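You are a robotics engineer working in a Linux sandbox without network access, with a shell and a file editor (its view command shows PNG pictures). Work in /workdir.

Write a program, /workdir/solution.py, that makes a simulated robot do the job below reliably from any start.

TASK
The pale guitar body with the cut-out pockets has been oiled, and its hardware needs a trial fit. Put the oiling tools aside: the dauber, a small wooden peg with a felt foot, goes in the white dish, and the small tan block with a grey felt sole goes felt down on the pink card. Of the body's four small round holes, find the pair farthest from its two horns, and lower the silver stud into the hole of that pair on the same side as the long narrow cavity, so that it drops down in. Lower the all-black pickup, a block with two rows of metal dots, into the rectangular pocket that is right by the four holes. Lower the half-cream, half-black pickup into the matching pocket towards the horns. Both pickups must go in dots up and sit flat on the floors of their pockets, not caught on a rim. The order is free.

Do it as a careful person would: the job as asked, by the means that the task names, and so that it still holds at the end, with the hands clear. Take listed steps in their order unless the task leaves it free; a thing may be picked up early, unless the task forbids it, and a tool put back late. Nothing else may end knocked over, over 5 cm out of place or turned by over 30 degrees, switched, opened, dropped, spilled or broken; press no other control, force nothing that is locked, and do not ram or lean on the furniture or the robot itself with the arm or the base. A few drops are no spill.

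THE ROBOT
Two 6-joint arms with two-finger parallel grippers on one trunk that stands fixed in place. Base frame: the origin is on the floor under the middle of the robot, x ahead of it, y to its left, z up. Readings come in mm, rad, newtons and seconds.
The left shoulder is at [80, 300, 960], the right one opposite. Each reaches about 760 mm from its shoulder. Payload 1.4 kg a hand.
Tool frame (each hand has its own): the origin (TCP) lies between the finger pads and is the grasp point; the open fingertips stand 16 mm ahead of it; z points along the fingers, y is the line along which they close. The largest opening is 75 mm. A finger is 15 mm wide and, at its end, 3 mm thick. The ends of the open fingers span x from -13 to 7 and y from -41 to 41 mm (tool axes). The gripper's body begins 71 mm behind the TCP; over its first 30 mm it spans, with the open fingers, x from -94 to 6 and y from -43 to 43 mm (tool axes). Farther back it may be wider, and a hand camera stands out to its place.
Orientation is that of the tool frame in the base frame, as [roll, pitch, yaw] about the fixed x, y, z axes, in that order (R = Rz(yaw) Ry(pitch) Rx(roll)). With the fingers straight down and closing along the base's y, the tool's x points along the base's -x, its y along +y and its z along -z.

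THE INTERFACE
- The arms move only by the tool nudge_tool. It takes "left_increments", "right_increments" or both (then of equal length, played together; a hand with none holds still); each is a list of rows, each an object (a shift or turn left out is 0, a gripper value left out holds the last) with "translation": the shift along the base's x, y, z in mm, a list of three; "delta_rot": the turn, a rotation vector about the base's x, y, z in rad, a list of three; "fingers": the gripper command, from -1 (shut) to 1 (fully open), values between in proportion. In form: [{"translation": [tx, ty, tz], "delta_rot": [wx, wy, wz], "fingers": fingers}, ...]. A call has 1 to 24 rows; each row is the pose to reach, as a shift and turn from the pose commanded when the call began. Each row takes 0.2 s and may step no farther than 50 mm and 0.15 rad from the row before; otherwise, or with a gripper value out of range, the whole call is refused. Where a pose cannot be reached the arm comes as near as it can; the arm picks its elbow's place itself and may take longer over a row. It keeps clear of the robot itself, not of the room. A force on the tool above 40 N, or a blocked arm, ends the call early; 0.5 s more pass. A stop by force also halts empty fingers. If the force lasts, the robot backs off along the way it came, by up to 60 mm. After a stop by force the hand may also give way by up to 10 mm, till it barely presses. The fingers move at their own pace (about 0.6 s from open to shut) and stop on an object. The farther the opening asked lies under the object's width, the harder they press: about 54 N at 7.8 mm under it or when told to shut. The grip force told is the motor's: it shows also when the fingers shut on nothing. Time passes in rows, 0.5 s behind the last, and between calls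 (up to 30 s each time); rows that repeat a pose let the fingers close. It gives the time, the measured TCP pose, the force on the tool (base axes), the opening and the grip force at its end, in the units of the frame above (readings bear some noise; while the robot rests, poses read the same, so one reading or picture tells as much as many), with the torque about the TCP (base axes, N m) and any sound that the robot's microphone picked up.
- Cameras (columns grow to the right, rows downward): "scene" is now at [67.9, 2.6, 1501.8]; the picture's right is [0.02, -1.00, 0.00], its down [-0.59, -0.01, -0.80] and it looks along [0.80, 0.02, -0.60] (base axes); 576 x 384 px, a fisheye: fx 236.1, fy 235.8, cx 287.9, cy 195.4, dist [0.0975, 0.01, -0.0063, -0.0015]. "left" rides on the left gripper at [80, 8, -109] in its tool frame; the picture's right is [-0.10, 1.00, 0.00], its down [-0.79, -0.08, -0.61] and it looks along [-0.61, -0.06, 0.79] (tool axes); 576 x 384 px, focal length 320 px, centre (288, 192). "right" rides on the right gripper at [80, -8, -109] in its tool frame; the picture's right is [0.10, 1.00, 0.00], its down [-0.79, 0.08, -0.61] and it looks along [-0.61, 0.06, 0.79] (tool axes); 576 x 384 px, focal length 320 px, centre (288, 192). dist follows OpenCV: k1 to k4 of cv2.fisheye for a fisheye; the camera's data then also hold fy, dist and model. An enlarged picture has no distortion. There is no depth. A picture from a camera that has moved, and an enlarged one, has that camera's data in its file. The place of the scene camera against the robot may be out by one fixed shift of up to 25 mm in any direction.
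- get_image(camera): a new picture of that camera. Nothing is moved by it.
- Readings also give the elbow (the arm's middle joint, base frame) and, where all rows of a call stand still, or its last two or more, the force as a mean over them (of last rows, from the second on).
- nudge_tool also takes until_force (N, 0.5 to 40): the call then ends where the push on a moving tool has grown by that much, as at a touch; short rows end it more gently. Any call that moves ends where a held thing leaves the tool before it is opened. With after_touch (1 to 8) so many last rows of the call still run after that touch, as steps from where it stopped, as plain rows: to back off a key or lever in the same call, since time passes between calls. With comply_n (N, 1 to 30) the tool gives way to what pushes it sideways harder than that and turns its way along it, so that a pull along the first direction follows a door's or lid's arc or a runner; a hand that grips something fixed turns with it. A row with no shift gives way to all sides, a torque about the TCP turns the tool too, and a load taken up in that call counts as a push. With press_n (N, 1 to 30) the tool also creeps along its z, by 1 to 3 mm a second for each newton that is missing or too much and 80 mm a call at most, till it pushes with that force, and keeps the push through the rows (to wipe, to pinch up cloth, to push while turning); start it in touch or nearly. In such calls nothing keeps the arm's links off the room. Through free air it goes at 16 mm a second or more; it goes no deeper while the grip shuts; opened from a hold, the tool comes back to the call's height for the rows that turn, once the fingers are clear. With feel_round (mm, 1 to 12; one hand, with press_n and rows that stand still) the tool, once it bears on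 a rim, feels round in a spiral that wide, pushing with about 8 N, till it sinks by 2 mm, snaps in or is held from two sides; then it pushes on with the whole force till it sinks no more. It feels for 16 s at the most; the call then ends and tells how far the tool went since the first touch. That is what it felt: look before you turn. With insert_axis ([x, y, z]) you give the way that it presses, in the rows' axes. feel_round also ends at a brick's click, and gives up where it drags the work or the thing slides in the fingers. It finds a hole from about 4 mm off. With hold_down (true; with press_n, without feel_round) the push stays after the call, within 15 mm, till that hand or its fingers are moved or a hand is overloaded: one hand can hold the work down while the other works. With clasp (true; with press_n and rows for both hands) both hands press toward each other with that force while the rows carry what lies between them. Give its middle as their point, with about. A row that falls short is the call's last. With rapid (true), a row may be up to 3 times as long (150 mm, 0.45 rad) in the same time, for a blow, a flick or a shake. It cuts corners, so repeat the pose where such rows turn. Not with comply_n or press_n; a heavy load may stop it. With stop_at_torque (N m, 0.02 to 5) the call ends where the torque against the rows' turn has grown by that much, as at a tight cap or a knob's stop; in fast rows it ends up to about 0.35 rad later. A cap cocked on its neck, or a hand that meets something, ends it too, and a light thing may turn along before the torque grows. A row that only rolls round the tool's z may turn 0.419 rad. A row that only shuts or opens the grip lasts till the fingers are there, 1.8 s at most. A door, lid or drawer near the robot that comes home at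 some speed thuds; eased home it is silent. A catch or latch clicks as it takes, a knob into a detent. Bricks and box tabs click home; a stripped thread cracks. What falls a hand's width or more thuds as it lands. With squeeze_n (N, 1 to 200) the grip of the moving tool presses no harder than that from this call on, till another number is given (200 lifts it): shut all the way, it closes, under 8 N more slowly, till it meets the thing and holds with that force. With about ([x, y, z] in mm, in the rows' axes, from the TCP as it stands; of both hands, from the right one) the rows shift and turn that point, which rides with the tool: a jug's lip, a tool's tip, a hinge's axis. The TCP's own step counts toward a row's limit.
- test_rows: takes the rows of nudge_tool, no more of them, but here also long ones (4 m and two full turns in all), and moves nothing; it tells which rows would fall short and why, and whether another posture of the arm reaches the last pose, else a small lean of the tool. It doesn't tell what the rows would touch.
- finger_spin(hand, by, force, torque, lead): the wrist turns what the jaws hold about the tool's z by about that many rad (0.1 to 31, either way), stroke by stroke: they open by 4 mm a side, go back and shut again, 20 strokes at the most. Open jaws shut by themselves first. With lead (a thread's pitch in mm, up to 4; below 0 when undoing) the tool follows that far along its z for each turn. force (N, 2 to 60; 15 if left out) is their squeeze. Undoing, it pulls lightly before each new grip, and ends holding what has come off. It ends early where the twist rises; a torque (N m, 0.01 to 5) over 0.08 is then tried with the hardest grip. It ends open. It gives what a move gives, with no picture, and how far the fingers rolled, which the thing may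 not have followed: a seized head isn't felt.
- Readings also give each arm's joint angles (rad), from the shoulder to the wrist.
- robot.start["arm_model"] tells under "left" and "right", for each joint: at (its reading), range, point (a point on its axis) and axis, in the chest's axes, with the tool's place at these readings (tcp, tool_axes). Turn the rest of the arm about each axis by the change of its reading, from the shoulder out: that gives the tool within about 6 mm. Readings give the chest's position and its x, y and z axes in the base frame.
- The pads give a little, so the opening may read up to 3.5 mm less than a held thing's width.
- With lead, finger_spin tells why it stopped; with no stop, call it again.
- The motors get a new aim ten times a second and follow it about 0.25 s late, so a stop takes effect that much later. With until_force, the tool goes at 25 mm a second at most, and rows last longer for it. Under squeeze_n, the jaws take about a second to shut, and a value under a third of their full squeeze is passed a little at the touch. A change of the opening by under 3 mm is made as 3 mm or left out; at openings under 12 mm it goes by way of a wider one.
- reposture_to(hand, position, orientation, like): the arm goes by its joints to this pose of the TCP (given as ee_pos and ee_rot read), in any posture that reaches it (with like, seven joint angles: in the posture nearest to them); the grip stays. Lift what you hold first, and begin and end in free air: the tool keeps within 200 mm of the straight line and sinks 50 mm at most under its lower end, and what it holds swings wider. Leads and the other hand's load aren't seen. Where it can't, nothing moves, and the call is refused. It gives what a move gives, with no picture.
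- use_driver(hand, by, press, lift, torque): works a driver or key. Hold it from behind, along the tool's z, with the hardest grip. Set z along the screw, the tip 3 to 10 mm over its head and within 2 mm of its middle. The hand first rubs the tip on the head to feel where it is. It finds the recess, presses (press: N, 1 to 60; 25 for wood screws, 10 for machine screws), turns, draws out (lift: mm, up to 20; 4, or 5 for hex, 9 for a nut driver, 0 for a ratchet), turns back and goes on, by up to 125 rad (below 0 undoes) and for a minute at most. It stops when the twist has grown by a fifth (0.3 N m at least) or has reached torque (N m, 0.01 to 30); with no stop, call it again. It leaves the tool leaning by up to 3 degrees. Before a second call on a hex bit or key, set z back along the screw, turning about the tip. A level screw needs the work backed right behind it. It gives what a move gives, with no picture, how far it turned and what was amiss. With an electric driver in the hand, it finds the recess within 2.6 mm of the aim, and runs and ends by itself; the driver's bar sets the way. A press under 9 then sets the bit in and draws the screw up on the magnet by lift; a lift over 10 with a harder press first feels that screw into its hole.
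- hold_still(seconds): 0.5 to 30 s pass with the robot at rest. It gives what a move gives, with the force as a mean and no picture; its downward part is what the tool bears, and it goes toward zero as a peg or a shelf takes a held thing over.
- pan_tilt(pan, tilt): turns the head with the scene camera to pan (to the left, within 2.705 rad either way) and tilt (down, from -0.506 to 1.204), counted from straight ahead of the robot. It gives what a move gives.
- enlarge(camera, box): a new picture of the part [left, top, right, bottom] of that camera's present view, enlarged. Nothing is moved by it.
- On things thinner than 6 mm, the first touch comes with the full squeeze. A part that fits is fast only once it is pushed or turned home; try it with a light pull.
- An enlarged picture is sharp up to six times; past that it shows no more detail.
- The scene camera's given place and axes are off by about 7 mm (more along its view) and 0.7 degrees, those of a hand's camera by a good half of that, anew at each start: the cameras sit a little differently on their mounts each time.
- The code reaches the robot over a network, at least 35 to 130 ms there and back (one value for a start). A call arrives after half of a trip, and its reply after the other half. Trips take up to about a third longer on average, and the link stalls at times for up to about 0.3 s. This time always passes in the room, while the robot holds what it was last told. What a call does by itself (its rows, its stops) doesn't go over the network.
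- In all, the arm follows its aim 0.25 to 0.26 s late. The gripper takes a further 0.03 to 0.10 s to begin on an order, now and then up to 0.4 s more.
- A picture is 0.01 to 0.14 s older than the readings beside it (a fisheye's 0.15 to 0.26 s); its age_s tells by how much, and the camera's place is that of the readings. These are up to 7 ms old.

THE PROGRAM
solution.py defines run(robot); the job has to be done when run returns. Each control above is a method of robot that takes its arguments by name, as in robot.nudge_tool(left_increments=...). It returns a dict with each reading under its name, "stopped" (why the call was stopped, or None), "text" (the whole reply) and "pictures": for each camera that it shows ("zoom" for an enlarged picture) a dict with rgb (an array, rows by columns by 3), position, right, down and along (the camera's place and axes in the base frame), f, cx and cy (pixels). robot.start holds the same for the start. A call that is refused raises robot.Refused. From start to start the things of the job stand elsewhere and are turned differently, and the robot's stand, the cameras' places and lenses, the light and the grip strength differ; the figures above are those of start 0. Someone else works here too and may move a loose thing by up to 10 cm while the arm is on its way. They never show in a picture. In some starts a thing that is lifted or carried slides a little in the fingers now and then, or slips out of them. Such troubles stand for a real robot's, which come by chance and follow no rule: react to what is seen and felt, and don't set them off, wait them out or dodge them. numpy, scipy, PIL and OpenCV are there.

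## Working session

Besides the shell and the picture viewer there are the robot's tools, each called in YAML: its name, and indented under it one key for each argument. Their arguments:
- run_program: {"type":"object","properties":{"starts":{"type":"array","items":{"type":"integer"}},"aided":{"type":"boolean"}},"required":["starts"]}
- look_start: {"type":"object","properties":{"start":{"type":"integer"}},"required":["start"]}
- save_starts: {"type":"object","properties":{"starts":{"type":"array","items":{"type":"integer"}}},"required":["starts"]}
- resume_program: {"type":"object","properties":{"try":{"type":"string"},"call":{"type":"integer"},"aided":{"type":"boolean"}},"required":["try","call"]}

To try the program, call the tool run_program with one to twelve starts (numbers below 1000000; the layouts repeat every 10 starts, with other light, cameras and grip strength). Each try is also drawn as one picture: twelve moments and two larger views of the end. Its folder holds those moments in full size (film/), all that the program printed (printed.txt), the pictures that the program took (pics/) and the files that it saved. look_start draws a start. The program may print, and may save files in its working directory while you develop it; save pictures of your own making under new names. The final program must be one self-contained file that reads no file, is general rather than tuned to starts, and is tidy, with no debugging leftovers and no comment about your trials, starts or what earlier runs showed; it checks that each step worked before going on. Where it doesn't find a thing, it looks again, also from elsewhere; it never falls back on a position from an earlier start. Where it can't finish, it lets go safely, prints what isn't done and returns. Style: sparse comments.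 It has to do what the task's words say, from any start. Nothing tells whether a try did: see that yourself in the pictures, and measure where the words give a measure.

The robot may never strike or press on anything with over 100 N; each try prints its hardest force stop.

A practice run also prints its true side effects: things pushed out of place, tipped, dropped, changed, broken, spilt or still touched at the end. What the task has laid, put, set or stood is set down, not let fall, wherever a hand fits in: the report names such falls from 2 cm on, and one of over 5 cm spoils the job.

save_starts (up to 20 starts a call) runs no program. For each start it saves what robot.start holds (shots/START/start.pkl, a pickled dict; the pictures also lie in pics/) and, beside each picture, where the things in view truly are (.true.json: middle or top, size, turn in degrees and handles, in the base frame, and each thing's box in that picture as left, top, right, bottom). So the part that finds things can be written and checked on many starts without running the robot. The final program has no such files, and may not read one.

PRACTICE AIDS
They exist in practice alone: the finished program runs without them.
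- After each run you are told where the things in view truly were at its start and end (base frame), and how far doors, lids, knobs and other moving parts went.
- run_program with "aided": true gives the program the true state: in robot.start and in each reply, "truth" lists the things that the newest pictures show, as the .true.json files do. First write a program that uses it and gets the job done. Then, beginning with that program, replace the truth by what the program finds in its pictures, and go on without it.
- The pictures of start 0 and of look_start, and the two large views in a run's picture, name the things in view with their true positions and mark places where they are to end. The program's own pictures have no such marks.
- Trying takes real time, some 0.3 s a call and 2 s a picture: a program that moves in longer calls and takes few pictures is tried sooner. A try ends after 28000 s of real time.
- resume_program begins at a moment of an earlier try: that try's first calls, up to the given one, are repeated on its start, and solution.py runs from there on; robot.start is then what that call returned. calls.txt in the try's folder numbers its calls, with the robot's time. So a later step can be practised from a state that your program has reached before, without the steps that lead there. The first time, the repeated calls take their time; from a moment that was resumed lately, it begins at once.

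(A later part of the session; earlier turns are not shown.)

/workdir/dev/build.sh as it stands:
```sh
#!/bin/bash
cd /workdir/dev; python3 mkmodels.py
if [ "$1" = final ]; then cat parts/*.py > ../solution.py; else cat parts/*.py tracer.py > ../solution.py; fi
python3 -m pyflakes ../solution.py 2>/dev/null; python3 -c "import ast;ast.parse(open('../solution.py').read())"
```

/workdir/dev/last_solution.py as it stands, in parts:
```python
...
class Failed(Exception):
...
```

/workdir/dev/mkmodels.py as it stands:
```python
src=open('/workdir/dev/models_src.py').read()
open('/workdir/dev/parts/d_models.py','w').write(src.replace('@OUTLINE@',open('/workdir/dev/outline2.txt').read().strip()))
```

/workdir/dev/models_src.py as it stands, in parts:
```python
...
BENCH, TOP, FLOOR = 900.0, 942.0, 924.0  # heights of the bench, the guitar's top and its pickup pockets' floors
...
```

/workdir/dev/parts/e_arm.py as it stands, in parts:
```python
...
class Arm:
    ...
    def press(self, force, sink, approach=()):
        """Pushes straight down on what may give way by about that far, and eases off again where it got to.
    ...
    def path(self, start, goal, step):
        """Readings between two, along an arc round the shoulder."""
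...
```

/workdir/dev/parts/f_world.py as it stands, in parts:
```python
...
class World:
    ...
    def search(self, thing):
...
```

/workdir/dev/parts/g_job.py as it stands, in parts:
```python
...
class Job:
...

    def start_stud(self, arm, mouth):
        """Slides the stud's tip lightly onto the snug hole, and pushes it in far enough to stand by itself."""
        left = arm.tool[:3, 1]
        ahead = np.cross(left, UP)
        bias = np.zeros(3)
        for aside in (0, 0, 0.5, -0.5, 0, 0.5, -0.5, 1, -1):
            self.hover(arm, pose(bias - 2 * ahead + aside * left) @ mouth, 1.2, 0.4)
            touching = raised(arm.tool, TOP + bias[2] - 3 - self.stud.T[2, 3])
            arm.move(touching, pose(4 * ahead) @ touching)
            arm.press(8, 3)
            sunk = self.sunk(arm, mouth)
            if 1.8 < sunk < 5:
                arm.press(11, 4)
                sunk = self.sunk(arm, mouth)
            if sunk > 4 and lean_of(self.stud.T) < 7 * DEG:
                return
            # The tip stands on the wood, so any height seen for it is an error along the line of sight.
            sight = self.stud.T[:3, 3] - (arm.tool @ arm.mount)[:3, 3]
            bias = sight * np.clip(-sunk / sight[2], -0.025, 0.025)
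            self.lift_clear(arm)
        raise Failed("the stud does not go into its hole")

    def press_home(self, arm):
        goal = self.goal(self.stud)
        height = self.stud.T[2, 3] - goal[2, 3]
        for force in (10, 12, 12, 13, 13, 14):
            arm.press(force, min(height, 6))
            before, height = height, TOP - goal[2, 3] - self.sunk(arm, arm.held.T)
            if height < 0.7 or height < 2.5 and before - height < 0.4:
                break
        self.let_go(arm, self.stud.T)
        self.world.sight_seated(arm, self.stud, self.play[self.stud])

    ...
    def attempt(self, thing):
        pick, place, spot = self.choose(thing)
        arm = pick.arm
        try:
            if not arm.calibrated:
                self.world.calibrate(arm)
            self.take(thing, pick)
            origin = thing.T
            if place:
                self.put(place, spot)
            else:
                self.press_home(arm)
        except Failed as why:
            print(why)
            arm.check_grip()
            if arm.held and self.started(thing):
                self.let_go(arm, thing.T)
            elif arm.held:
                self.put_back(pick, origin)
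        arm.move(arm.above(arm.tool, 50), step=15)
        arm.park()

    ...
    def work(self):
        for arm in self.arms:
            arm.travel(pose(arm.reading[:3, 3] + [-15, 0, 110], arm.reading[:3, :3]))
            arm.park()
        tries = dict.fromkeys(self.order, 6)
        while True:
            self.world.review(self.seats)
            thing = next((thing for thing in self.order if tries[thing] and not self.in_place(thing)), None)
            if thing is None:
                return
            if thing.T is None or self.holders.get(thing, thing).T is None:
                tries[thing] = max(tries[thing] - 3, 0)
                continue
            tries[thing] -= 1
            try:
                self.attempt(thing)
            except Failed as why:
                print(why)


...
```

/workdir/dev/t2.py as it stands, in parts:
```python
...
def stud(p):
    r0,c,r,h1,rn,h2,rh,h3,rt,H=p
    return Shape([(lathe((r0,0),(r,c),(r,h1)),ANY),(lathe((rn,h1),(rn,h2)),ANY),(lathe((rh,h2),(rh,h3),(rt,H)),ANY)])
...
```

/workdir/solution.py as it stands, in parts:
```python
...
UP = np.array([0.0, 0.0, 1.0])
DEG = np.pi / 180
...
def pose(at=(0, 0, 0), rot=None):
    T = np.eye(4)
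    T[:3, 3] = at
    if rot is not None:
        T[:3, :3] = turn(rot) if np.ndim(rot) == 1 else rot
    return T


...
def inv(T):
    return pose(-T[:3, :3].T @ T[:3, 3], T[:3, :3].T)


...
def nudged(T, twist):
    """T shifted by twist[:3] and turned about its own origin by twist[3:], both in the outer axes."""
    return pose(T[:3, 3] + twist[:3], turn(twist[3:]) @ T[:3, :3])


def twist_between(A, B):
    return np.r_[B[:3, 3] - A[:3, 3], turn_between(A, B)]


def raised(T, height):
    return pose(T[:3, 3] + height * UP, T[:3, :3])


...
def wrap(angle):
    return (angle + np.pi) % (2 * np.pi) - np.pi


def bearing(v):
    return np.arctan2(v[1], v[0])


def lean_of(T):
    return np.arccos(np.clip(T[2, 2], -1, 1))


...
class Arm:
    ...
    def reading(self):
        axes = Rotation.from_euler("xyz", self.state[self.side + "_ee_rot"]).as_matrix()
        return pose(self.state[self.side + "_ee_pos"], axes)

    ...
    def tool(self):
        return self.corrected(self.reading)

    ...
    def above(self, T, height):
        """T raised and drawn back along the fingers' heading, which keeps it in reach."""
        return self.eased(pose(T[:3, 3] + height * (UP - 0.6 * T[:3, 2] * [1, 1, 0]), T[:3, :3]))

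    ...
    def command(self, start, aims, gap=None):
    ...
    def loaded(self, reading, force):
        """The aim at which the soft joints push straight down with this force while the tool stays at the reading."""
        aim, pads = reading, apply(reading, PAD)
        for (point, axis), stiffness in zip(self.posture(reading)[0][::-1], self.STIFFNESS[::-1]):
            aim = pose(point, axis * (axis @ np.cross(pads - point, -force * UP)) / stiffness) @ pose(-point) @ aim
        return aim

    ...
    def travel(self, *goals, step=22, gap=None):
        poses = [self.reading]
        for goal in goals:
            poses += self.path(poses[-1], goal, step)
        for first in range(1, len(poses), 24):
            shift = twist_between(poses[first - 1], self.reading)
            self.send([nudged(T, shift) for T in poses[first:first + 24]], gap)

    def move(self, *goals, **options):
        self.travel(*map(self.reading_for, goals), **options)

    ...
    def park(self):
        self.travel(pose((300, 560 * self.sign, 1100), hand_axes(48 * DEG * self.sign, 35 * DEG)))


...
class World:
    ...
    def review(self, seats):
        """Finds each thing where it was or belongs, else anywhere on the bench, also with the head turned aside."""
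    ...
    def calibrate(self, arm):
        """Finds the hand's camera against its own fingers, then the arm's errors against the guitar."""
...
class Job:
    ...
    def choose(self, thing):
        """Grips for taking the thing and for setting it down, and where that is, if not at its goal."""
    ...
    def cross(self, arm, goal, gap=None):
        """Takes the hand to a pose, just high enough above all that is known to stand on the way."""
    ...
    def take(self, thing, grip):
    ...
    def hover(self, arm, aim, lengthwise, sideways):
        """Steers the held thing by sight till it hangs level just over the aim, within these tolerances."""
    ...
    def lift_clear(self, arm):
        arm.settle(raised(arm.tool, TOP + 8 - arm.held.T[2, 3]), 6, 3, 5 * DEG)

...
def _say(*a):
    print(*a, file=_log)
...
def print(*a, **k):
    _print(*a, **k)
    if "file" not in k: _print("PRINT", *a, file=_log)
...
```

```bash
cd /workdir/runs; grep -E "choose|calibrated|survey" 035_start23/trace.txt 034_start23/trace.txt 033_start23/trace.txt 022_start23/trace.txt | cut -c1-250
```

```text
035_start23/trace.txt:survey #1 share 0.98 hits 1405 moved(cam) [ -1.7   0.  -17.7] [ 1.2 -1.3 -0.3] [643.5  11.9 942. ] 
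035_start23/trace.txt:choose stud ('right', '0.0 0.0', '[ -26.9 -194.1   -4.2] head 10.6 tilt 37.5 roll -0.0', '[-129.5  -59.9   -4.2] head 27.5 tilt 37.5 roll -0.0', '[-124.7  -57.4  -42. ] yaw -1.2 lean 0.0')
035_start23/trace.txt:calibrated right [ 2.2 -1.4 -2.7] [18.2 19.8  0.9] [-2.   0.6  0. ] [ 1.9 -1.7  0.7] 
034_start23/trace.txt:survey #1 share 0.98 hits 1404 moved(cam) [ -1.5   0.  -17.8] [ 1.2 -1.3 -0.3] [643.5  11.9 942. ] 
034_start23/trace.txt:choose stud ('right', '0.4 3.1', '[ -27.9 -194.3   -6. ] head 10.6 tilt 55.0 roll -0.0', '[-52.7  80.6  36. ] head 35.3 tilt 55.0 roll 0.0', False)
034_start23/trace.txt:calibrated right [ 2.2 -1.4 -2.7] [18.4 19.9  0.9] [-2.   0.6  0.1] [ 1.8 -1.7  0.7] 
034_start23/trace.txt:survey #50 share 1.00 hits 1335 moved(cam) [-0. -0.  0.] [0. 0. 0.] [643.5  11.9 942. ] 
034_start23/trace.txt:choose stud ('left', '0.1 0.0', '[-51.   87.3  37.1] head -22.0 tilt 42.5 roll -0.0', None, False)
034_start23/trace.txt:calibrated left [-4.5 -1.3  3.5] [17.8 13.5 -1.3] [-0.1  1.4  1.4] [-0.2  2.9 -1.3] 
034_start23/trace.txt:survey #75 share 1.00 hits 1335 moved(cam) [-0. -0.  0.] [ 0. -0. -0.] [643.5  11.9 942. ] 
033_start23/trace.txt:survey #1 share 0.98 hits 1406 moved(cam) [ -1.6   0.1 -17.7] [ 1.2 -1.3 -0.3] [643.5  11.9 942. ] 
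033_start23/trace.txt:choose stud ('right', '0.4 3.1', '[ -28.1 -194.3   -6. ] head 10.6 tilt 55.0 roll -0.0', '[-52.7  80.6  36. ] head 35.3 tilt 55.0 roll 0.0', False)
033_start23/trace.txt:calibrated right [ 2.2 -1.4 -2.7] [18.  20.2  0.9] [-2.   0.6  0. ] [ 1.8 -1.7  0.7] 
033_start23/trace.txt:survey #36 share 1.00 hits 1338 moved(cam) [ 0.1  0.  -0. ] [ 0. -0.  0.] [643.4  11.8 942. ] 
033_start23/trace.txt:choose stud ('left', '0.1 0.0', '[-50.9  87.5  34.8] head -22.0 tilt 42.5 roll -0.0', None, False)
033_start23/trace.txt:calibrated left [-4.5 -1.3  3.4] [18.2 14.7 -1.4] [0.  1.5 1.5] [-0.2  2.9 -1.4] 
033_start23/trace.txt:survey #49 share 1.00 hits 1339 moved(cam) [ 0. -0.  0.] [0. 0. 0.] [643.4  11.8 942. ] 
033_start23/trace.txt:choose stud ('left', '0.0 0.0', '[-50.5  87.3  35.3] head -22.0 tilt 37.5 roll -0.0', None, False)
033_start23/trace.txt:survey #61 share 1.00 hits 1339 moved(cam) [ 0. -0.  0.] [ 0. -0.  0.] [643.4  11.8 942. ] 
033_start23/trace.txt:choose stud ('left', '0.0 0.0', '[-50.5  87.3  35.3] head -22.0 tilt 37.5 roll -0.0', None, False)
033_start23/trace.txt:survey #73 share 1.00 hits 1339 moved(cam) [-0.  0.  0.] [ 0. -0. -0.] [643.4  11.8 942. ] 
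033_start23/trace.txt:choose stud ('left', '0.0 0.0', '[-50.4  87.3  35.3] head -22.0 tilt 37.5 roll -0.0', None, False)
033_start23/trace.txt:survey #85 share 1.00 hits 1339 moved(cam) [0. 0. 0.] [ 0. -0. -0.] [643.4  11.8 942. ] 
033_start23/trace.txt:choose stud ('left', '0.0 0.0', '[-50.5  87.3  35.3] head -22.0 tilt 37.5 roll -0.0', None, False)
033_start23/trace.txt:survey #97 share 1.00 hits 1339 moved(cam) [-0. -0.  0.] [ 0. -0.  0.] [643.4  11.8 942. ] 
022_start23/trace.txt:survey #1 share 0.98 hits 1405 moved(cam) [ -1.7  -0.  -17.7] [ 1.2 -1.3 -0.3] [643.5  11.9 942. ] 
022_start23/trace.txt:choose dauber ('right', '0.2 0.2', '[ -12.6 -108.    25.4] head 18.4 tilt 50.0 roll -0.0', '[   6.6 -325.    17.8] head -2.4 tilt 50.0 roll -0.0', False)
022_start23/trace.txt:calibrated right [ 2.2 -1.4 -2.7] [17.9 20.2  0.9] [-2.   0.6  0. ] [ 1.8 -1.7  0.7] 
022_start23/trace.txt:survey #17 share 1.00 hits 1410 moved(cam) [ 0.  0. -0.] [ 0. -0. -0.] [643.5  11.9 942. ] 
022_start23/trace.txt:choose felt block ('left', '0.0 0.0', '[-40.9 197.9  27.6] head -0.9 tilt 37.5 roll -0.0', '[-131.2  374.4  -12.4] head 17.0 tilt 37.5 roll -0.0', False)
022_start23/trace.txt:calibrated left [-4.5 -1.2  3.4] [18.1 14.5 -1.4] [0.  1.5 1.5] [-0.2  2.8 -1.5] 
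022_start23/trace.txt:survey #33 share 1.00 hits 1438 moved(cam) [ 0. -0.  0.] [ 0. -0.  0.] [643.5  11.8 942. ] 
022_start23/trace.txt:choose cream and black pickup ('right', '0.2 0.2', '[-117.4 -212.   -18.6] head -0.6 tilt 45.0 roll -0.0', '[ -9.3 -97.4  17.4] head 0.7 tilt 45.0 roll -0.0', False)
022_start23/trace.txt:survey #55 share 1.00 hits 1439 moved(cam) [-0. -0.  0.] [ 0. -0. -0.] [643.5  11.9 942. ] 
022_start23/trace.txt:choose black pickup ('left', '0.5 0.6', '[-23.2 411.  -19.7] head 5.0 tilt 55.0 roll -0.0', '[-11.4   1.5  16.3] head 1.0 tilt 55.0 roll -0.0', False)
022_start23/trace.txt:survey #77 share 1.00 hits 1441 moved(cam) [-0. -0.  0.] [ 0. -0. -0.] [643.5  11.9 942. ] 
022_start23/trace.txt:choose stud ('right', '0.4 0.6', '[ -28.  -194.4   -6. ] head 10.6 tilt 55.0 roll -0.0', '[-52.4  81.8  36. ] head 35.4 tilt 55.0 roll -0.0', False)
022_start23/trace.txt:survey #179 share 1.00 hits 1441 moved(cam) [ 0. -0.  0.] [0. 0. 0.] [643.6  11.9 942. ] 
022_start23/trace.txt:choose stud ('right', '0.4 0.6', '[ -27.4 -193.8   -6. ] head 10.7 tilt 55.0 roll -0.0', '[-52.4  81.8  36. ] head 35.4 tilt 55.0 roll -0.0', False)
022_start23/trace.txt:survey #277 share 1.00 hits 1441 moved(cam) [-0. -0.  0.] [ 0. -0.  0.] [643.6  11.9 942. ] 
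022_start23/trace.txt:choose stud ('right', '0.4 0.6', '[ -28.2 -196.3   -6. ] head 10.4 tilt 55.0 roll -0.0', '[-52.4  81.8  36. ] head 35.4 tilt 55.0 roll -0.0', False)
022_start23/trace.txt:survey #379 share 1.00 hits 1441 moved(cam) [-0.  0.  0.] [0. 0. 0.] [643.6  11.9 942. ] 
022_start23/trace.txt:choose stud ('right', '0.4 0.6', '[ -27.2 -196.7   -6. ] head 10.4 tilt 55.0 roll -0.0', '[-52.4  81.8  36. ] head 35.4 tilt 55.0 roll -0.0', False)
022_start23/trace.txt:survey #481 share 1.00 hits 1441 moved(cam) [-0. -0.  0.] [ 0. -0.  0.] [643.6  11.9 942. ] 
022_start23/trace.txt:choose stud ('right', '0.4 0.6', '[ -26.8 -196.2   -6. ] head 10.4 tilt 55.0 roll -0.0', '[-52.4  81.8  36. ] head 35.4 tilt 55.0 roll -0.0', False)
022_start23/trace.txt:survey #567 share 1.00 hits 1441 moved(cam) [-0. -0.  0.] [ 0. -0.  0.] [643.6  11.9 942. ] 
022_start23/trace.txt:choose stud ('right', '0.4 0.6', '[ -26.4 -196.6   -6. ] head 10.4 tilt 55.0 roll -0.0', '[-52.4  81.8  36. ] head 35.4 tilt 55.0 roll -0.0', False)
022_start23/trace.txt:survey #665 share 1.00 hits 1441 moved(cam) [-0. -0.  0.] [0. 0. 0.] [643.6  11.9 942. ] 
```

```bash
cd /workdir/dev; for f in exp8 exp9 exp10 exp11 exp12 exp13 exp14 exp15 expc; do echo "== $f"; cat $f.py | cut -c1-190 | head -34; done
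```

```text
== exp8
def run(robot):
    s=robot.start
    class R: pass
    st=dict(s);st['pictures']={k:robot.get_image(camera=k)['pictures'][k] for k in ('left','right')}
    robot.start.update(st)
    L,Rr=Arm(robot,'left'),Arm(robot,'right')
    tip=Rr.reading[:3,3]+[4,3,-36]
    h=-55*DEG;d=np.array([np.cos(h),np.sin(h),0])
    goal=pose(tip-75*d+45*UP,hand_axes(h,42*DEG))
    L.travel(raised(goal,50),goal)
    ims=[]
    def shot(tag):
        row=[]
        for arm,half in ((L,32),(Rr,40)):
            eye=arm.reading@arm.told_mount
            u=arm.lens.pixels(apply(inv(eye),tip+10*UP))
            if arm is L: half=48
            p=robot.enlarge(camera=arm.side,box=[int(v) for v in np.r_[u-half,u+half]])['pictures']['zoom']
            row.append(cv2.resize(p['rgb'][::-1,::-1,::-1],(384,384)))
        im=np.vstack(row);cv2.putText(im,tag,(5,20),0,.6,(0,0,255),2);ims.append(im)
    out=np.array([np.cos(35*DEG),np.sin(35*DEG),0])
    p0=Rr.reading[:3,3]
    def go(v):
        Rr.state=robot.nudge_tool(right_increments=[{'translation':(np.array(v)*k/3).tolist()} for k in (1,2,3)])
        d=Rr.reading[:3,3]-p0;print(np.round(v,1),'along %.2f across %.2f z %.2f'%(d@out,d@np.cross(UP,out),d[2]),Rr.state['right_contact_force'])
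    shot('start')
    for k in range(10):
        go(-0.8*out)
        if k%2: shot('back %.1f'%(0.8*(k+1)))
    cv2.imwrite('obs.png',np.hstack(ims))
== exp9
def run(robot):
    st={'pictures':{k:robot.get_image(camera=k)['pictures'][k] for k in ('left','right')}}
    robot.start.update(st)
    Rr=Arm(robot,'right')
    tip=Rr.reading[:3,3]+[4,3,-36]
    own=apply(inv(Rr.reading),tip)
    ims=[]
    def shot(tag):
        arm,half=Rr,24
        u=arm.lens.pixels(apply(inv(arm.told_mount),own))+[0,0]
        p=robot.enlarge(camera=arm.side,box=[int(v) for v in np.r_[u-half,u+half]])['pictures']['zoom']
        im=cv2.resize(p['rgb'][::-1,::-1,::-1],(300,300)).copy()
        cv2.putText(im,tag,(5,20),0,.6,(0,0,255),2);ims.append(im)
    out=np.array([np.cos(35*DEG),np.sin(35*DEG),0]);side=np.cross(UP,out);B=np.array([out,side,UP])
    T0=Rr.reading;q0=np.array(Rr.state['right_joint angles']);cmd=np.zeros(3)
    def go(v,pic=True):
        d=(np.array(v,float)-cmd)@B;cmd[:]=v
        Rr.state=robot.nudge_tool(right_increments=[{'translation':(d*min(k,3)/3).tolist()} for k in (1,2,3,4,5)])
        s=Rr.state
        with np.printoptions(precision=2):
            print(v,'tip',B@(apply(Rr.reading,own)-tip),'rot',B@turn_between(T0,Rr.reading)/DEG,'F',B@s['right_contact_force'],'M',B@s['right_moment'],'dq',((np.array(s['right_joint angles']
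        if pic: shot(str(v))
    shot('start')
    for v in ([0,4,0],[0,8,0],[0,12,0],[0,0,0],[0,-4,0],[0,-8,0],[0,-12,0],[0,0,0],[-8,0,0],[-16,0,0],[0,0,0],[6,0,0],[0,0,0],[-5,0,-8],[-10,0,-16],[-15,0,-24],[0,0,0]): go(v)
    cv2.imwrite('obs.png',np.vstack([np.hstack(ims[i:i+6]) for i in (0,6,12)]))
== exp10
def run(robot):
    st={'pictures':{k:robot.get_image(camera=k)['pictures'][k] for k in ('left','right')}}
    robot.start.update(st)
    Rr=Arm(robot,'right') if 'right_ee_pos' in robot.start else None
    if Rr is None:
        robot.start.update({k:v for k,v in robot.hold_still(seconds=0.5).items() if k!='pictures'});Rr=Arm(robot,'right')
    ims=[]
    def shot(tag):
        arm,half=Rr,70
        u=arm.lens.pixels(apply(inv(arm.told_mount),apply(inv(Rr.reading),Rr.reading[:3,3]+[4,3,-22])))
        p=robot.enlarge(camera=arm.side,box=[int(v) for v in np.r_[u-half,u+half]])['pictures']['zoom']
        im=cv2.resize(p['rgb'][::-1,::-1,::-1],(400,400)).copy()
        cv2.putText(im,tag,(5,20),0,.6,(0,0,255),2);ims.append(im)
    shot('start')
    for g in (16,20,30):
        Rr.state=robot.nudge_tool(right_increments=[{'fingers':g/37.5-1}]*3)
        print(g,Rr.gap,Rr.state['text'][:0]);shot(str(g))
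    cv2.imwrite('obs.png',np.hstack(ims))
== exp11
import pickle
def run(robot):
    st={'pictures':{k:robot.get_image(camera=k)['pictures'][k] for k in ('left','right')}}
    robot.start.update(st)
    Rr=Arm(robot,'right')
    tip=Rr.reading[:3,3]+[4,3,-36]
    own=apply(inv(Rr.reading),tip)
    ims=[];log=[]
    def shot(tag):
        arm,half=Rr,70
        u=arm.lens.pixels(apply(inv(arm.told_mount),apply(inv(Rr.reading),Rr.reading[:3,3]+[4,3,-22])))
        p=robot.enlarge(camera=arm.side,box=[int(v) for v in np.r_[u-half,u+half]])['pictures']['zoom']
        im=cv2.resize(p['rgb'][::-1,::-1,::-1],(300,300)).copy()
        cv2.putText(im,tag,(5,20),0,.6,(0,0,255),2);ims.append(im)
    out=np.array([np.cos(35*DEG),np.sin(35*DEG),0]);side=np.cross(UP,out);B=np.array([out,side,UP])
    T0=Rr.reading;q0=np.array(Rr.state['right_joint angles']);cmd=np.zeros(6)
    S=Rr.screws(T0);KP=np.array([80,80,80,10,10,10.])
    print('tilt',np.arccos(-T0[2,2])/DEG)
    def go(F,pic=True):
        f=np.array(F,float)@B
        w=np.r_[f/1000,np.cross(tip+12*UP-T0[:3,3],f)/1000]
        dq=S@w/KP
        new=dq@S
        A,Bp=nudged(T0,cmd),nudged(T0,new);cmd[:]=new
        d=twist_between(A,Bp);n=int(max(3,np.linalg.norm(d[:3])/10,np.linalg.norm(d[3:])/.04))
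        Rr.state=robot.nudge_tool(right_increments=[{'translation':(d[:3]*min(k,n)/n).tolist(),'delta_rot':(d[3:]*min(k,n)/n).tolist()} for k in range(1,n+3)])
        s=Rr.state;q=(np.array(s['right_joint angles'])-q0)
        tau=Rr.screws(Rr.reading)@np.r_[np.array(s['right_contact_force'])/1000,s['right_moment']]
        lag=np.linalg.lstsq(S.T,twist_between(Rr.reading,Bp),rcond=1e-6)[0]
        with np.printoptions(precision=2,suppress=True,linewidth=220):
            print(F,'tip',B@(apply(Rr.reading,own)-tip),'rot',B@turn_between(T0,Rr.reading)/DEG,'F',B@s['right_contact_force'],'tau',tau,'lag',(lag*1000).round().astype(int),s['stopped'] or 
        if pic: shot(str(F))
    shot('start')
    for v in (0,3,6,9,12,15,18,21,24,12,0): go([0,0,-v])
== exp12
def run(robot):
    boot(robot);Rr=Arm(robot,'right')
    T0=Rr.reading;tip=T0[:3,3]+[4,3,-36];own=apply(inv(T0),tip)
    cmd=[T0]
    def to(Bp,n=4):
        d=twist_between(cmd[0],Bp);cmd[0]=Bp
        Rr.state=robot.nudge_tool(right_increments=[{'translation':(d[:3]*min(k,n)/n).tolist(),'delta_rot':(d[3:]*min(k,n)/n).tolist()} for k in range(1,n+2)])
    print(truth_of(robot))
    for a in (-8,-16,-24,-32,-40,-24,-8,8,16,24,32,16,0):
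        to(pose(tip,a*DEG*UP)@pose(-tip)@T0)
        print(a,apply(Rr.reading,own)-tip,turn_between(T0,Rr.reading)/DEG,Rr.state['right_contact_force'],Rr.state['right_moment'],truth_of(robot),Rr.state['stopped'] or '')
        if Rr.state['stopped']: break
        shot(robot,Rr,str(a))
    save()
== exp13
def run(robot):
    boot(robot);Rr=Arm(robot,'right')
    T0=Rr.reading;tip=T0[:3,3]+[4,3,-36];own=apply(inv(T0),tip)
    out=np.array([np.cos(35*DEG),np.sin(35*DEG),0]);side=np.cross(UP,out);B=np.array([out,side,UP])
    cmd=[T0];KP=np.array([80,80,80,10,10,10.])
    def to(Bp):
        d=twist_between(cmd[0],Bp);cmd[0]=Bp;n=int(max(3,np.linalg.norm(d[:3])/10,np.linalg.norm(d[3:])/.04))
        Rr.state=robot.nudge_tool(right_increments=[{'translation':(d[:3]*min(k,n)/n).tolist(),'delta_rot':(d[3:]*min(k,n)/n).tolist()} for k in range(1,n+3)])
    def loaded(T,f,at):
        S=Rr.screws(T);dq=S@np.r_[f,np.cross(at-T[:3,3],f)]/1000/KP
        for (p,a),q in list(zip(Rr.posture(T)[0],dq))[::-1]: T=pose(p,q*a)@pose(-p)@T
        return T
    depth=1
    for F in (3,6,6,9,9,12,12,15,15,18,6,0,-1):
        if F<0:
            Rr.state=robot.nudge_tool(right_increments=[{'fingers':20/37.5-1}]*3)
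        else: to(loaded(raised(T0,1-depth),np.array([0,0,-F]),tip))
        t=truth_of(robot);depth=942-(t[0][0][2]-18.3)
        print(F,'depth',round(depth,1),B@(apply(Rr.reading,own)-tip),B@turn_between(T0,Rr.reading)/DEG,B@Rr.state['right_contact_force'],t,Rr.state['stopped'] or '')
        shot(robot,Rr,str(F))
        if Rr.state['stopped']: break
    save()
== exp14
def run(robot):
    boot(robot);Rr=Arm(robot,'right')
    print(truth_of(robot));shot(robot,Rr,'start')
    for g in (20,30):
        Rr.state=robot.nudge_tool(right_increments=[{'fingers':g/37.5-1}]*3)
        print(g,truth_of(robot));shot(robot,Rr,str(g))
    Rr.state=robot.nudge_tool(right_increments=[{'translation':[0,0,k*6]} for k in (1,2,3)])
    print(truth_of(robot));shot(robot,Rr,'up')
    save()
== exp15
def run(robot):
    boot(robot);Rr=Arm(robot,'right')
    G=Rr.reading
    Rr.set_gap(22)
    Rr.travel(raised(G,16),step=8)
    for k in range(4): Rr.travel(nudged(Rr.reading,.8*twist_between(Rr.reading,raised(G,7.5))),step=8)
    print(twist_between(G,Rr.reading));shot(robot,Rr,'before')
    Rr.set_gap(0);print(Rr.gap);shot(robot,Rr,'grip')
    T0=Rr.reading;tip=T0[:3,3]+[4,3,-20];own=apply(inv(T0),tip)
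    out=np.array([np.cos(35*DEG),np.sin(35*DEG),0]);side=np.cross(UP,out);B=np.array([out,side,UP])
    cmd=[T0];KP=np.array([80,80,80,10,10,10.])
    def to(Bp):
        d=twist_between(cmd[0],Bp);cmd[0]=Bp;n=int(max(3,np.linalg.norm(d[:3])/10,np.linalg.norm(d[3:])/.04))
        Rr.state=robot.nudge_tool(right_increments=[{'translation':(d[:3]*min(k,n)/n).tolist(),'delta_rot':(d[3:]*min(k,n)/n).tolist()} for k in range(1,n+3)])
    def loaded(T,f,at):
        S=Rr.screws(T);dq=S@np.r_[f,np.cross(at-T[:3,3],f)]/1000/KP
        for (p,a),q in list(zip(Rr.posture(T)[0],dq))[::-1]: T=pose(p,q*a)@pose(-p)@T
        return T
    depth=21.3
    for F in (2,4,6,8,10,12,14,16,6,0,-1):
        if F<0:
            Rr.state=robot.nudge_tool(right_increments=[{'fingers':20/37.5-1}]*3)
        else: to(loaded(raised(T0,21.3-depth),np.array([0,0,-F]),tip))
        t=truth_of(robot);depth=942-(t[0][0][2]-18.3)
        print(F,'depth',round(depth,1),B@(apply(Rr.reading,own)-tip),B@turn_between(T0,Rr.reading)/DEG,B@Rr.state['right_contact_force'],t,Rr.state['stopped'] or '')
        shot(robot,Rr,str(F))
        if Rr.state['stopped']: break
    save()
== expc
def truth_of(robot,cam='right'):
    r=robot.get_image(camera=cam);t=r.get('truth')
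    if isinstance(t,dict): t=sum((v if isinstance(v,list) else [v] for v in t.values()),[])
    d={x['name']:x for x in t}
    s=d.get('bridge stud');g=d.get('lower tailpiece hole')
    return (s and (s['centre'],s['yaw'],s['tilt'],s['foot_top_z']),g and g['top'])
def boot(robot):
    st={'pictures':{k:robot.get_image(camera=k)['pictures'][k] for k in ('left','right')}}
    robot.start.update(st)
    if 'right_ee_pos' not in robot.start:
        robot.start.update({k:v for k,v in robot.hold_still(seconds=0.5).items() if k!='pictures'})
ims=[]
def shot(robot,arm,tag,half=70,dz=-22):
    u=arm.lens.pixels(apply(inv(arm.told_mount),apply(inv(arm.reading),arm.reading[:3,3]+[4,3,dz])))
    p=robot.enlarge(camera=arm.side,box=[int(v) for v in np.r_[u-half,u+half]])['pictures']['zoom']
    im=cv2.resize(p['rgb'][::-1,::-1,::-1],(300,300)).copy()
    cv2.putText(im,tag,(5,20),0,.6,(0,0,255),2);ims.append(im)
def save():
    L=ims+[np.zeros_like(ims[0])]*(-len(ims)%6)
    cv2.imwrite('obs.png',np.vstack([np.hstack(L[i:i+6]) for i in range(0,len(L),6)]))
np.set_printoptions(precision=1,suppress=True,linewidth=220)
```

```bash
cd /workdir/dev; cat > exp17.py <<'EOF'
def run(robot):
    job=Job(robot);world=job.world
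    for arm in job.arms:
        arm.travel(pose(arm.reading[:3, 3] + [-15, 0, 110], arm.reading[:3, :3]));arm.park()
    thing=job.stud
    for _ in range(3):
        world.review(job.seats)
        pick,place,spot=job.choose(thing);arm=pick.arm
        if not arm.calibrated: world.calibrate(arm)
        try: job.take(thing,pick);break
        except Failed: arm.move(arm.above(arm.tool,60));arm.park()
    goal=job.goal(thing);goal=goal@pose(rot=wrap(bearing((place.tool @ arm.hold)[:, 0]) - bearing(goal[:, 0]))*UP)
    mouth=raised(goal,26)
    job.cross(arm,arm.above(mouth@inv(arm.hold),18))
    left=arm.tool[:3,1];ahead=np.cross(left,UP)
    variants={'R1':('R',0.6,3.5,8),'R2':('R',1.2,5,10),'T1':('T',0.6,3,8),'T2':('T',1.2,4.5,10)}
    res={k:[] for k in variants}
    rng=np.random.default_rng(1)
    for rep in range(5):
      for name,(kind,F,A,rows) in variants.items():
        fast,slow=(ahead,left) if kind=='R' else (left,ahead)
        o=rng.uniform(-1,1,2)*[1,0.5]
        job.hover(arm,pose(-2.7*slow+(0.5+o[0])*ahead+o[1]*left)@mouth,1.5,0.7)
        m=thing.T[:3,3]-mouth[:3,3]
        low=raised(arm.reading,-m[2]-0.5)
        way=[(nudged(arm.reading,s*twist_between(arm.reading,low)),0) for s in (.33,.67,1,1)]+[(low,F/2),(low,F)]
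        passes=13;N=int((passes-0.5)*rows) if kind=='T' else passes*rows
        for k in range(1,N+1):
            tri=np.arcsin(np.sin(np.pi*k/rows))*2/np.pi
            way.append((pose(slow*6.7*k/N+fast*A*tri)@low,F))
        way+=[way[-1]]*2
        poses,forces=zip(*way)
        aims,arm.slack=arm.aims(list(poses));lead=twist_between(poses[-1],aims[-1])
        aims=[arm.reading,*map(arm.loaded,aims,forces)]
        for first in range(1,len(aims),24):
            arm.command(aims[first-1],aims[first:first+24])
        sunk=job.sunk(arm,mouth);e=thing.T[:3,3]-mouth[:3,3]
        _say('TRIAL',name,'from %.1f %.1f %.1f to %.1f %.1f sunk %.1f'%(m@ahead,m@left,m[2],e@ahead,e@left,sunk), 'lean %.1f'%(lean_of(thing.T)/DEG),arm.state['stopped'] or '')
        res[name].append(int(abs(e@left)<1 and abs(e@ahead-0.6)<2.2))
        rest=nudged(arm.reading,lead)
        arm.command(aims[-1],[arm.loaded(rest,s*F) for s in (.6,.3,0)])
        job.lift_clear(arm)
    print(res)
EOF
./build.sh; cat exp17.py >> ../solution.py; grep -m3 TRUE ../runs/033_start21/trace.txt ../runs/032_start21/trace.txt ../runs/024_start21/trace.txt
```

```text
../runs/033_start21/trace.txt:TRUE [('bridge stud', [515.0, 21.0, 971.0], 1), ('lower tailpiece hole', [522.0, 28.0, 916.0], None)]
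../runs/033_start21/trace.txt:TRUE [('bridge stud', [520.0, 24.0, 966.0], 0), ('lower tailpiece hole', [522.0, 28.0, 916.0], None)]
../runs/033_start21/trace.txt:TRUE [('bridge stud', [520.0, 25.0, 965.0], 1), ('lower tailpiece hole', [522.0, 28.0, 916.0], None)]grep: ../runs/032_start21/trace.txt: No such file or directory
```

run_program:
  starts: [20,21]
  aided: true

```text
start 20: the program ran to its end; ended at 840 s after 611 calls; force stops 0; side effects: stud is still touched; picture: runs/036_start20/film.png
truly, at the start (base frame, mm): lower tailpiece hole top [572.0, 28.0, 916.0], turned -15.0 degrees; felt oil dauber middle [614.0, -163.0, 943.0], turned -90.0 degrees; white oil dish middle [670.0, -356.0, 918.0], turned 178.0 degrees; felt waxing block middle [580.0, 140.0, 958.0], turned -90.0 degrees; build card middle [491.0, 444.0, 901.0], turned -108.0 degrees; black pickup middle [562.0, 267.0, 910.0], turned 22.0 degrees; bridge pickup pocket top [613.0, -55.0, 924.0], turned -90.0 degrees; cream striped pickup middle [510.0, -270.0, 910.0], turned -90.0 degrees; neck pickup pocket top [614.0, -153.0, 924.0], turned -90.0 degrees; tool drawer middle [650.0, 370.0, 740.0], slid to 0.0 (shut 0.0, open 360.0); hardware drawer middle [650.0, -410.0, 740.0], slid to 0.0 (shut 0.0, open 360.0); drilled stud holder middle [755.0, -400.0, 911.0], turned -108.0 degrees; guitar body middle [619.0, -56.0, 921.0], turned -90.0 degrees; clamp drawer middle [650.0, -20.0, 740.0], slid to 0.0 (shut 0.0, open 360.0)
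truly, at the end (base frame, mm): bridge stud middle [573.0, 29.0, 966.0], turned -71.0 degrees; lower tailpiece hole top [572.0, 28.0, 916.0], turned -15.0 degrees; white oil dish middle [670.0, -356.0, 918.0], turned 178.0 degrees; felt waxing block middle [580.0, 140.0, 958.0], turned -90.0 degrees; build card middle [491.0, 444.0, 901.0], turned -108.0 degrees; black pickup middle [562.0, 267.0, 910.0], turned 22.0 degrees; bridge pickup pocket top [613.0, -55.0, 924.0], turned -90.0 degrees; guitar body middle [619.0, -56.0, 921.0], turned -90.0 degrees; clamp drawer middle [650.0, -20.0, 740.0], slid to 0.0 (shut 0.0, open 360.0); wax tin lid middle [842.0, -92.0, 920.0], turned -62.0 degrees; black pickup bobbin middle [930.0, 130.0, 906.0], turned -55.0 degrees; rough heel block middle [937.0, -72.0, 917.0], turned 70.0 degrees; winder switch middle [974.0, -12.0, 930.0], turned to -14.0 degrees (shut -14.0, open 14.0); rough maple caul middle [917.0, -180.0, 911.0], turned 115.0 degrees; counter zero key middle [980.0, 21.0, 928.0], slid to -0.0 (shut 0.0, open 2.0); fretboard oil bottle middle [935.0, 225.0, 964.0], turned -125.0 degrees
truly, parts that move: tool drawer slides from 0 (shut) to 360 (open) mm: 0 at the start, 0 to 0 on the way, 0 at the end; hardware drawer slides from 0 (shut) to 360 (open) mm: 0 at the start, 0 to 0 on the way, 0 at the end; clamp drawer slides from 0 (shut) to 360 (open) mm: 0 at the start, 0 to 0 on the way, 0 at the end; winder switch turns from -14 (shut) to 14 (open) degrees: -14 at the start, -14 to -14 on the way, -14 at the end; counter zero key slides from 0 (shut) to 2 (open) mm: -0 at the start, -0 to -0 on the way, -0 at the end
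{'R1': [0, 0, 1, 0, 0], 'R2': [1, 0, 0, 1, 1], 'T1': [1, 1, 1, 1, 0], 'T2': [1, 1, 0, 0, 1]}

start 21: the program ran to its end; ended at 803 s after 564 calls; force stops 0; side effects: stud is still touched; picture: runs/036_start21/film.png
truly, at the start (base frame, mm): lower tailpiece hole top [522.0, 28.0, 916.0], turned -15.0 degrees; felt oil dauber middle [564.0, -163.0, 943.0], turned -90.0 degrees; felt waxing block middle [530.0, 140.0, 958.0], turned -90.0 degrees; build card middle [460.0, 447.0, 901.0], turned 138.0 degrees; black pickup middle [567.0, 328.0, 910.0], turned -121.0 degrees; bridge pickup pocket top [563.0, -55.0, 924.0], turned -90.0 degrees; cream striped pickup middle [460.0, -270.0, 910.0], turned -90.0 degrees; neck pickup pocket top [564.0, -153.0, 924.0], turned -90.0 degrees; tool drawer middle [600.0, 370.0, 740.0], slid to 0.0 (shut 0.0, open 360.0); hardware drawer middle [600.0, -410.0, 740.0], slid to 0.0 (shut 0.0, open 360.0); guitar body middle [569.0, -56.0, 921.0], turned -90.0 degrees; drilled stud holder middle [705.0, -400.0, 911.0], turned -108.0 degrees; clamp drawer middle [600.0, -20.0, 740.0], slid to 0.0 (shut 0.0, open 360.0)
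truly, at the end (base frame, mm): bridge stud middle [523.0, 28.0, 967.0], turned -66.0 degrees; lower tailpiece hole top [522.0, 28.0, 916.0], turned -15.0 degrees; felt waxing block middle [530.0, 140.0, 958.0], turned -90.0 degrees; build card middle [460.0, 447.0, 901.0], turned 138.0 degrees; black pickup middle [567.0, 328.0, 910.0], turned -121.0 degrees; bridge pickup pocket top [563.0, -55.0, 924.0], turned -90.0 degrees; cream striped pickup middle [460.0, -270.0, 910.0], turned -90.0 degrees; neck pickup pocket top [564.0, -153.0, 924.0], turned -90.0 degrees; guitar body middle [569.0, -56.0, 921.0], turned -90.0 degrees; clamp drawer middle [600.0, -20.0, 740.0], slid to 0.0 (shut 0.0, open 360.0); wax tin lid middle [792.0, -92.0, 920.0], turned -62.0 degrees; wood paring middle [745.0, 294.0, 901.0], turned -20.0 degrees; cream pickup bobbin middle [892.0, 45.0, 906.0], turned -102.0 degrees; black pickup bobbin middle [880.0, 130.0, 906.0], turned -55.0 degrees; rough heel block middle [887.0, -72.0, 917.0], turned 70.0 degrees; rough maple caul middle [867.0, -180.0, 911.0], turned 115.0 degrees
truly, parts that move: tool drawer slides from 0 (shut) to 360 (open) mm: 0 at the start, 0 to 0 on the way, 0 at the end; hardware drawer slides from 0 (shut) to 360 (open) mm: 0 at the start, 0 to 0 on the way, 0 at the end; clamp drawer slides from 0 (shut) to 360 (open) mm: 0 at the start, 0 to 0 on the way, 0 at the end
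{'R1': [0, 1, 0, 0, 0], 'R2': [0, 0, 1, 0, 1], 'T1': [1, 1, 1, 1, 1], 'T2': [1, 1, 1, 1, 1]}
```

```bash
cd /workdir/runs; for r in 036_start20 036_start21; do echo $r; grep -E "TRIAL|TRUE" $r/trace.txt | grep -B1 TRIAL | grep -v "^--" | sed -E "s/TRUE \[\('bridge stud', //; s/, \('lower tail.*//" | paste - - | awk '{print}' | sort -k7,7 -s | cut -c1-140; done
```

```text
036_start20
[573.0, 32.0, 960.0], 1)	TRIAL R1 from 0.2 -1.8 3.0 to 3.6 3.4 sunk -0.9 lean 0.6 
[572.0, 28.0, 959.0], 1)	TRIAL R2 from -0.3 -3.5 2.1 to 0.5 0.2 sunk -0.1 lean 1.1 
[573.0, 28.0, 960.0], 1)	TRIAL T1 from -2.7 -0.1 0.9 to -1.3 0.6 sunk -0.7 lean 0.9 
[573.0, 28.0, 959.0], 3)	TRIAL T2 from -1.9 -0.0 0.8 to -0.6 0.8 sunk -0.5 lean 1.5 
[573.0, 31.0, 960.0], 2)	TRIAL R1 from 1.2 -3.0 1.3 to 2.0 2.7 sunk -0.9 lean 0.3 
[572.0, 28.0, 960.0], 2)	TRIAL R2 from 0.4 -3.3 0.6 to 0.3 1.6 sunk -0.4 lean 0.9 
[573.0, 28.0, 960.0], 2)	TRIAL T1 from -3.7 0.9 2.1 to 0.7 0.8 sunk 0.3 lean 0.4 
[573.0, 28.0, 959.0], 3)	TRIAL T2 from -1.5 0.2 2.7 to 1.1 0.8 sunk 0.5 lean 0.6 
[573.0, 28.0, 959.0], 3)	TRIAL R1 from -0.1 -3.0 1.1 to 0.9 0.5 sunk 0.2 lean 1.0 
[572.0, 29.0, 960.0], 3)	TRIAL R2 from -0.3 -2.3 2.3 to -0.3 1.2 sunk -0.1 lean 0.9 
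[573.0, 28.0, 959.0], 4)	TRIAL T1 from -0.8 -0.5 2.3 to 0.8 0.8 sunk 0.0 lean 1.1 
[571.0, 29.0, 960.0], 4)	TRIAL T2 from -3.1 0.2 3.0 to -1.4 2.0 sunk -0.7 lean 0.5 
[570.0, 30.0, 960.0], 3)	TRIAL R1 from 0.1 -1.9 2.5 to 0.1 3.6 sunk -0.2 lean 0.9 
[573.0, 28.0, 959.0], 3)	TRIAL R2 from 1.1 -3.5 2.2 to 1.8 0.7 sunk 0.6 lean 0.5 
[573.0, 28.0, 959.0], 5)	TRIAL T1 from -2.0 0.3 4.0 to 1.4 0.3 sunk 0.4 lean 1.0 
[573.0, 29.0, 959.0], 5)	TRIAL T2 from -2.5 -0.0 1.7 to 1.1 1.2 sunk 0.3 lean 1.2 
[571.0, 30.0, 960.0], 4)	TRIAL R1 from 2.2 -2.8 5.0 to 0.8 2.3 sunk -0.7 lean 0.3 
[573.0, 29.0, 959.0], 5)	TRIAL R2 from 1.0 -1.9 3.5 to 1.5 0.6 sunk 0.5 lean 0.9 
[573.0, 29.0, 960.0], 5)	TRIAL T1 from -2.2 0.0 3.1 to 1.8 1.0 sunk 0.4 lean 0.6 
[573.0, 29.0, 959.0], 5)	TRIAL T2 from -2.3 -1.1 1.7 to 1.3 0.3 sunk 0.2 lean 1.0 
036_start21
[522.0, 33.0, 960.0], 0)	TRIAL R1 from 0.7 -2.9 2.6 to 2.8 4.6 sunk -0.5 lean 0.8 
[522.0, 30.0, 960.0], 1)	TRIAL R2 from 0.0 -2.3 3.4 to 1.5 1.9 sunk -0.8 lean 0.7 
[523.0, 29.0, 960.0], 0)	TRIAL T1 from -2.7 -0.2 2.8 to 1.6 0.9 sunk -0.5 lean 0.5 
[522.0, 28.0, 959.0], 1)	TRIAL T2 from -1.5 -0.8 3.8 to -0.0 0.2 sunk 0.4 lean 1.0 
[522.0, 28.0, 959.0], 1)	TRIAL R1 from 0.8 -3.8 3.0 to 0.0 0.3 sunk 0.2 lean 1.5 
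[522.0, 29.0, 960.0], 1)	TRIAL R2 from 0.8 -2.7 2.3 to 0.1 1.3 sunk -0.5 lean 1.4 
[523.0, 28.0, 960.0], 1)	TRIAL T1 from -1.8 0.3 2.3 to 0.1 0.3 sunk 0.2 lean 1.0 
[522.0, 28.0, 959.0], 1)	TRIAL T2 from -2.3 -0.6 2.8 to 0.4 0.6 sunk 0.6 lean 0.6 
[522.0, 29.0, 960.0], 1)	TRIAL R1 from 0.7 -2.7 2.8 to 0.7 1.7 sunk -0.7 lean 0.6 
[522.0, 28.0, 959.0], 1)	TRIAL R2 from -0.3 -2.6 2.0 to 0.1 0.5 sunk 0.6 lean 1.3 
[523.0, 28.0, 960.0], 1)	TRIAL T1 from -1.2 -0.6 1.8 to 1.0 0.4 sunk 0.2 lean 0.8 
[522.0, 28.0, 959.0], 2)	TRIAL T2 from -2.8 0.9 1.6 to -0.1 0.3 sunk 0.5 lean 2.1 
[524.0, 32.0, 960.0], 1)	TRIAL R1 from 2.3 -1.9 3.8 to 5.0 3.3 sunk -0.2 lean 0.7 
[522.0, 28.0, 960.0], 1)	TRIAL R2 from 1.0 -3.1 3.3 to 0.3 1.2 sunk -0.3 lean 0.6 
[523.0, 28.0, 960.0], 1)	TRIAL T1 from -2.8 0.3 2.9 to 0.1 0.5 sunk 0.3 lean 0.5 
[523.0, 28.0, 959.0], 2)	TRIAL T2 from -2.2 0.3 2.5 to -0.1 0.5 sunk 0.3 lean 2.4 
[520.0, 30.0, 960.0], 1)	TRIAL R1 from 1.2 -2.5 2.7 to -0.1 3.3 sunk -0.2 lean 0.3 
[522.0, 28.0, 959.0], 2)	TRIAL R2 from 0.7 -2.2 3.0 to 1.2 0.8 sunk 1.0 lean 0.3 
[523.0, 28.0, 960.0], 2)	TRIAL T1 from -2.8 -0.3 1.6 to 0.8 0.6 sunk 0.6 lean 0.4 
[523.0, 28.0, 959.0], 2)	TRIAL T2 from -1.9 -0.4 1.2 to 0.9 0.6 sunk 1.1 lean 0.6 
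```

```bash
cd /workdir/dev; cp -r parts parts_old_3; python3 - <<'EOF'
import re
p='parts/g_job.py';s=open(p).read()
a=s.index('    def start_stud');b=s.index('    def press_home')
s=s[:a]+'''    def start_stud(self, arm, mouth):
        """Lets the stud's tip weave lightly over the snug hole, and pushes it in far enough to stand by itself."""
        left = arm.tool[:3, 1]
        ahead = np.cross(left, UP)
        rows = np.arange(-2, 109)
        weave = (np.outer(np.interp(rows, (0, 104, 108), (0, 6.7, 3.4)), ahead)
                 + np.outer(np.interp(rows, np.r_[0, 4:104:8, 104], np.r_[0, 3.2 * (-1) ** np.arange(13), 0]), left))
        for farther, aside in ((0, 0), (0, 0), (-1.5, 1), (1.5, -1), (-1.5, -1), (1.5, 1)):
            self.hover(arm, pose((farther - 2.4) * ahead + aside * left) @ mouth, 1.5, 0.7)
            touching = raised(arm.reading, TOP - 0.5 - self.stud.T[2, 3])
            descent = [(T, 0) for T in arm.path(arm.reading, touching, 2)]
            arm.press(8, 3, descent + [(pose(shift) @ touching, 0.7) for shift in weave])
            sunk = self.sunk(arm, mouth)
            if 1.2 < sunk < 5:
                arm.press(11, 4)
                sunk = self.sunk(arm, mouth)
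            if sunk > 4 and lean_of(self.stud.T) < 7 * DEG:
                return
            self.lift_clear(arm)
        raise Failed("the stud does not go into its hole")

'''+s[b:]
s=s.replace('''        pick, place, spot = self.choose(thing)
        arm = pick.arm
        try:
            if not arm.calibrated:
                self.world.calibrate(arm)
            self.take(thing, pick)
''','''        for arm in self.arms:
            if not arm.calibrated:
                try:
                    self.world.calibrate(arm)
                finally:
                    arm.park()
        pick, place, spot = self.choose(thing)
        arm = pick.arm
        try:
            self.take(thing, pick)
''')
s=s.replace("dict.fromkeys(self.order, 6)","dict.fromkeys(self.order, 8)").replace("tries[thing] - 3, 0","tries[thing] - 4, 0")
open(p,'w').write(s)
EOF
./build.sh; python3 - <<'EOF'
import numpy as np
rows=np.arange(-2,109);print(np.interp(rows, np.r_[0, 4:104:8, 104], np.r_[0, 3.2 * (-1) ** np.arange(13), 0]).round(1))
EOF
cat > summ.py <<'EOF'
import sys,glob,re
for d in sorted(sum((glob.glob(f'/workdir/runs/{a}*') for a in sys.argv[1:]),[])):
    t=open(d+'/trace.txt').read().split('\n')
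    print('==',d.split('/')[-1])
    out=[];hov=0
    for l in t:
        if l.startswith('choose'):
            m=re.match(r"choose (\S+).*?\('(\w)\w+', '([^']*)'.*?tilt ([\d.]+)",l)
            out.append('\n  '+(f"{m[1]} {m[2]} [{m[3]}] t{m[4]}"+('' if l.endswith('False)') else ' RELAY') if m else l))
        elif l.startswith('PRINT'): out.append('<'+l[6:]+'>')
        elif l.startswith('PRESS'): out.append('P'+re.match(r'PRESS \[ *([\d.]+)',l)[1].rstrip('.')+('!' if 'stopped' in l else ''))
        elif l.startswith('HOVER'): out.append('H' if 'True' in l else 'h')
        elif l.startswith('seated'): out.append('S'+(re.search(r'(\[[^\]]*\]) yaw \S+ (lean \S+)',l).expand(r'\1\2') if 'yaw' in l else 'x'))
    print(' '.join(out).lstrip('\n'))
EOF
```

```text
[ 0.   0.   0.   0.8  1.6  2.4  3.2  2.4  1.6  0.8  0.  -0.8 -1.6 -2.4
 -3.2 -2.4 -1.6 -0.8  0.   0.8  1.6  2.4  3.2  2.4  1.6  0.8  0.  -0.8
 -1.6 -2.4 -3.2 -2.4 -1.6 -0.8  0.   0.8  1.6  2.4  3.2  2.4  1.6  0.8
  0.  -0.8 -1.6 -2.4 -3.2 -2.4 -1.6 -0.8  0.   0.8  1.6  2.4  3.2  2.4
  1.6  0.8  0.  -0.8 -1.6 -2.4 -3.2 -2.4 -1.6 -0.8  0.   0.8  1.6  2.4
  3.2  2.4  1.6  0.8  0.  -0.8 -1.6 -2.4 -3.2 -2.4 -1.6 -0.8  0.   0.8
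  1.6  2.4  3.2  2.4  1.6  0.8  0.  -0.8 -1.6 -2.4 -3.2 -2.4 -1.6 -0.8
  0.   0.8  1.6  2.4  3.2  2.4  1.6  0.8  0.   0.   0.   0.   0. ]
```

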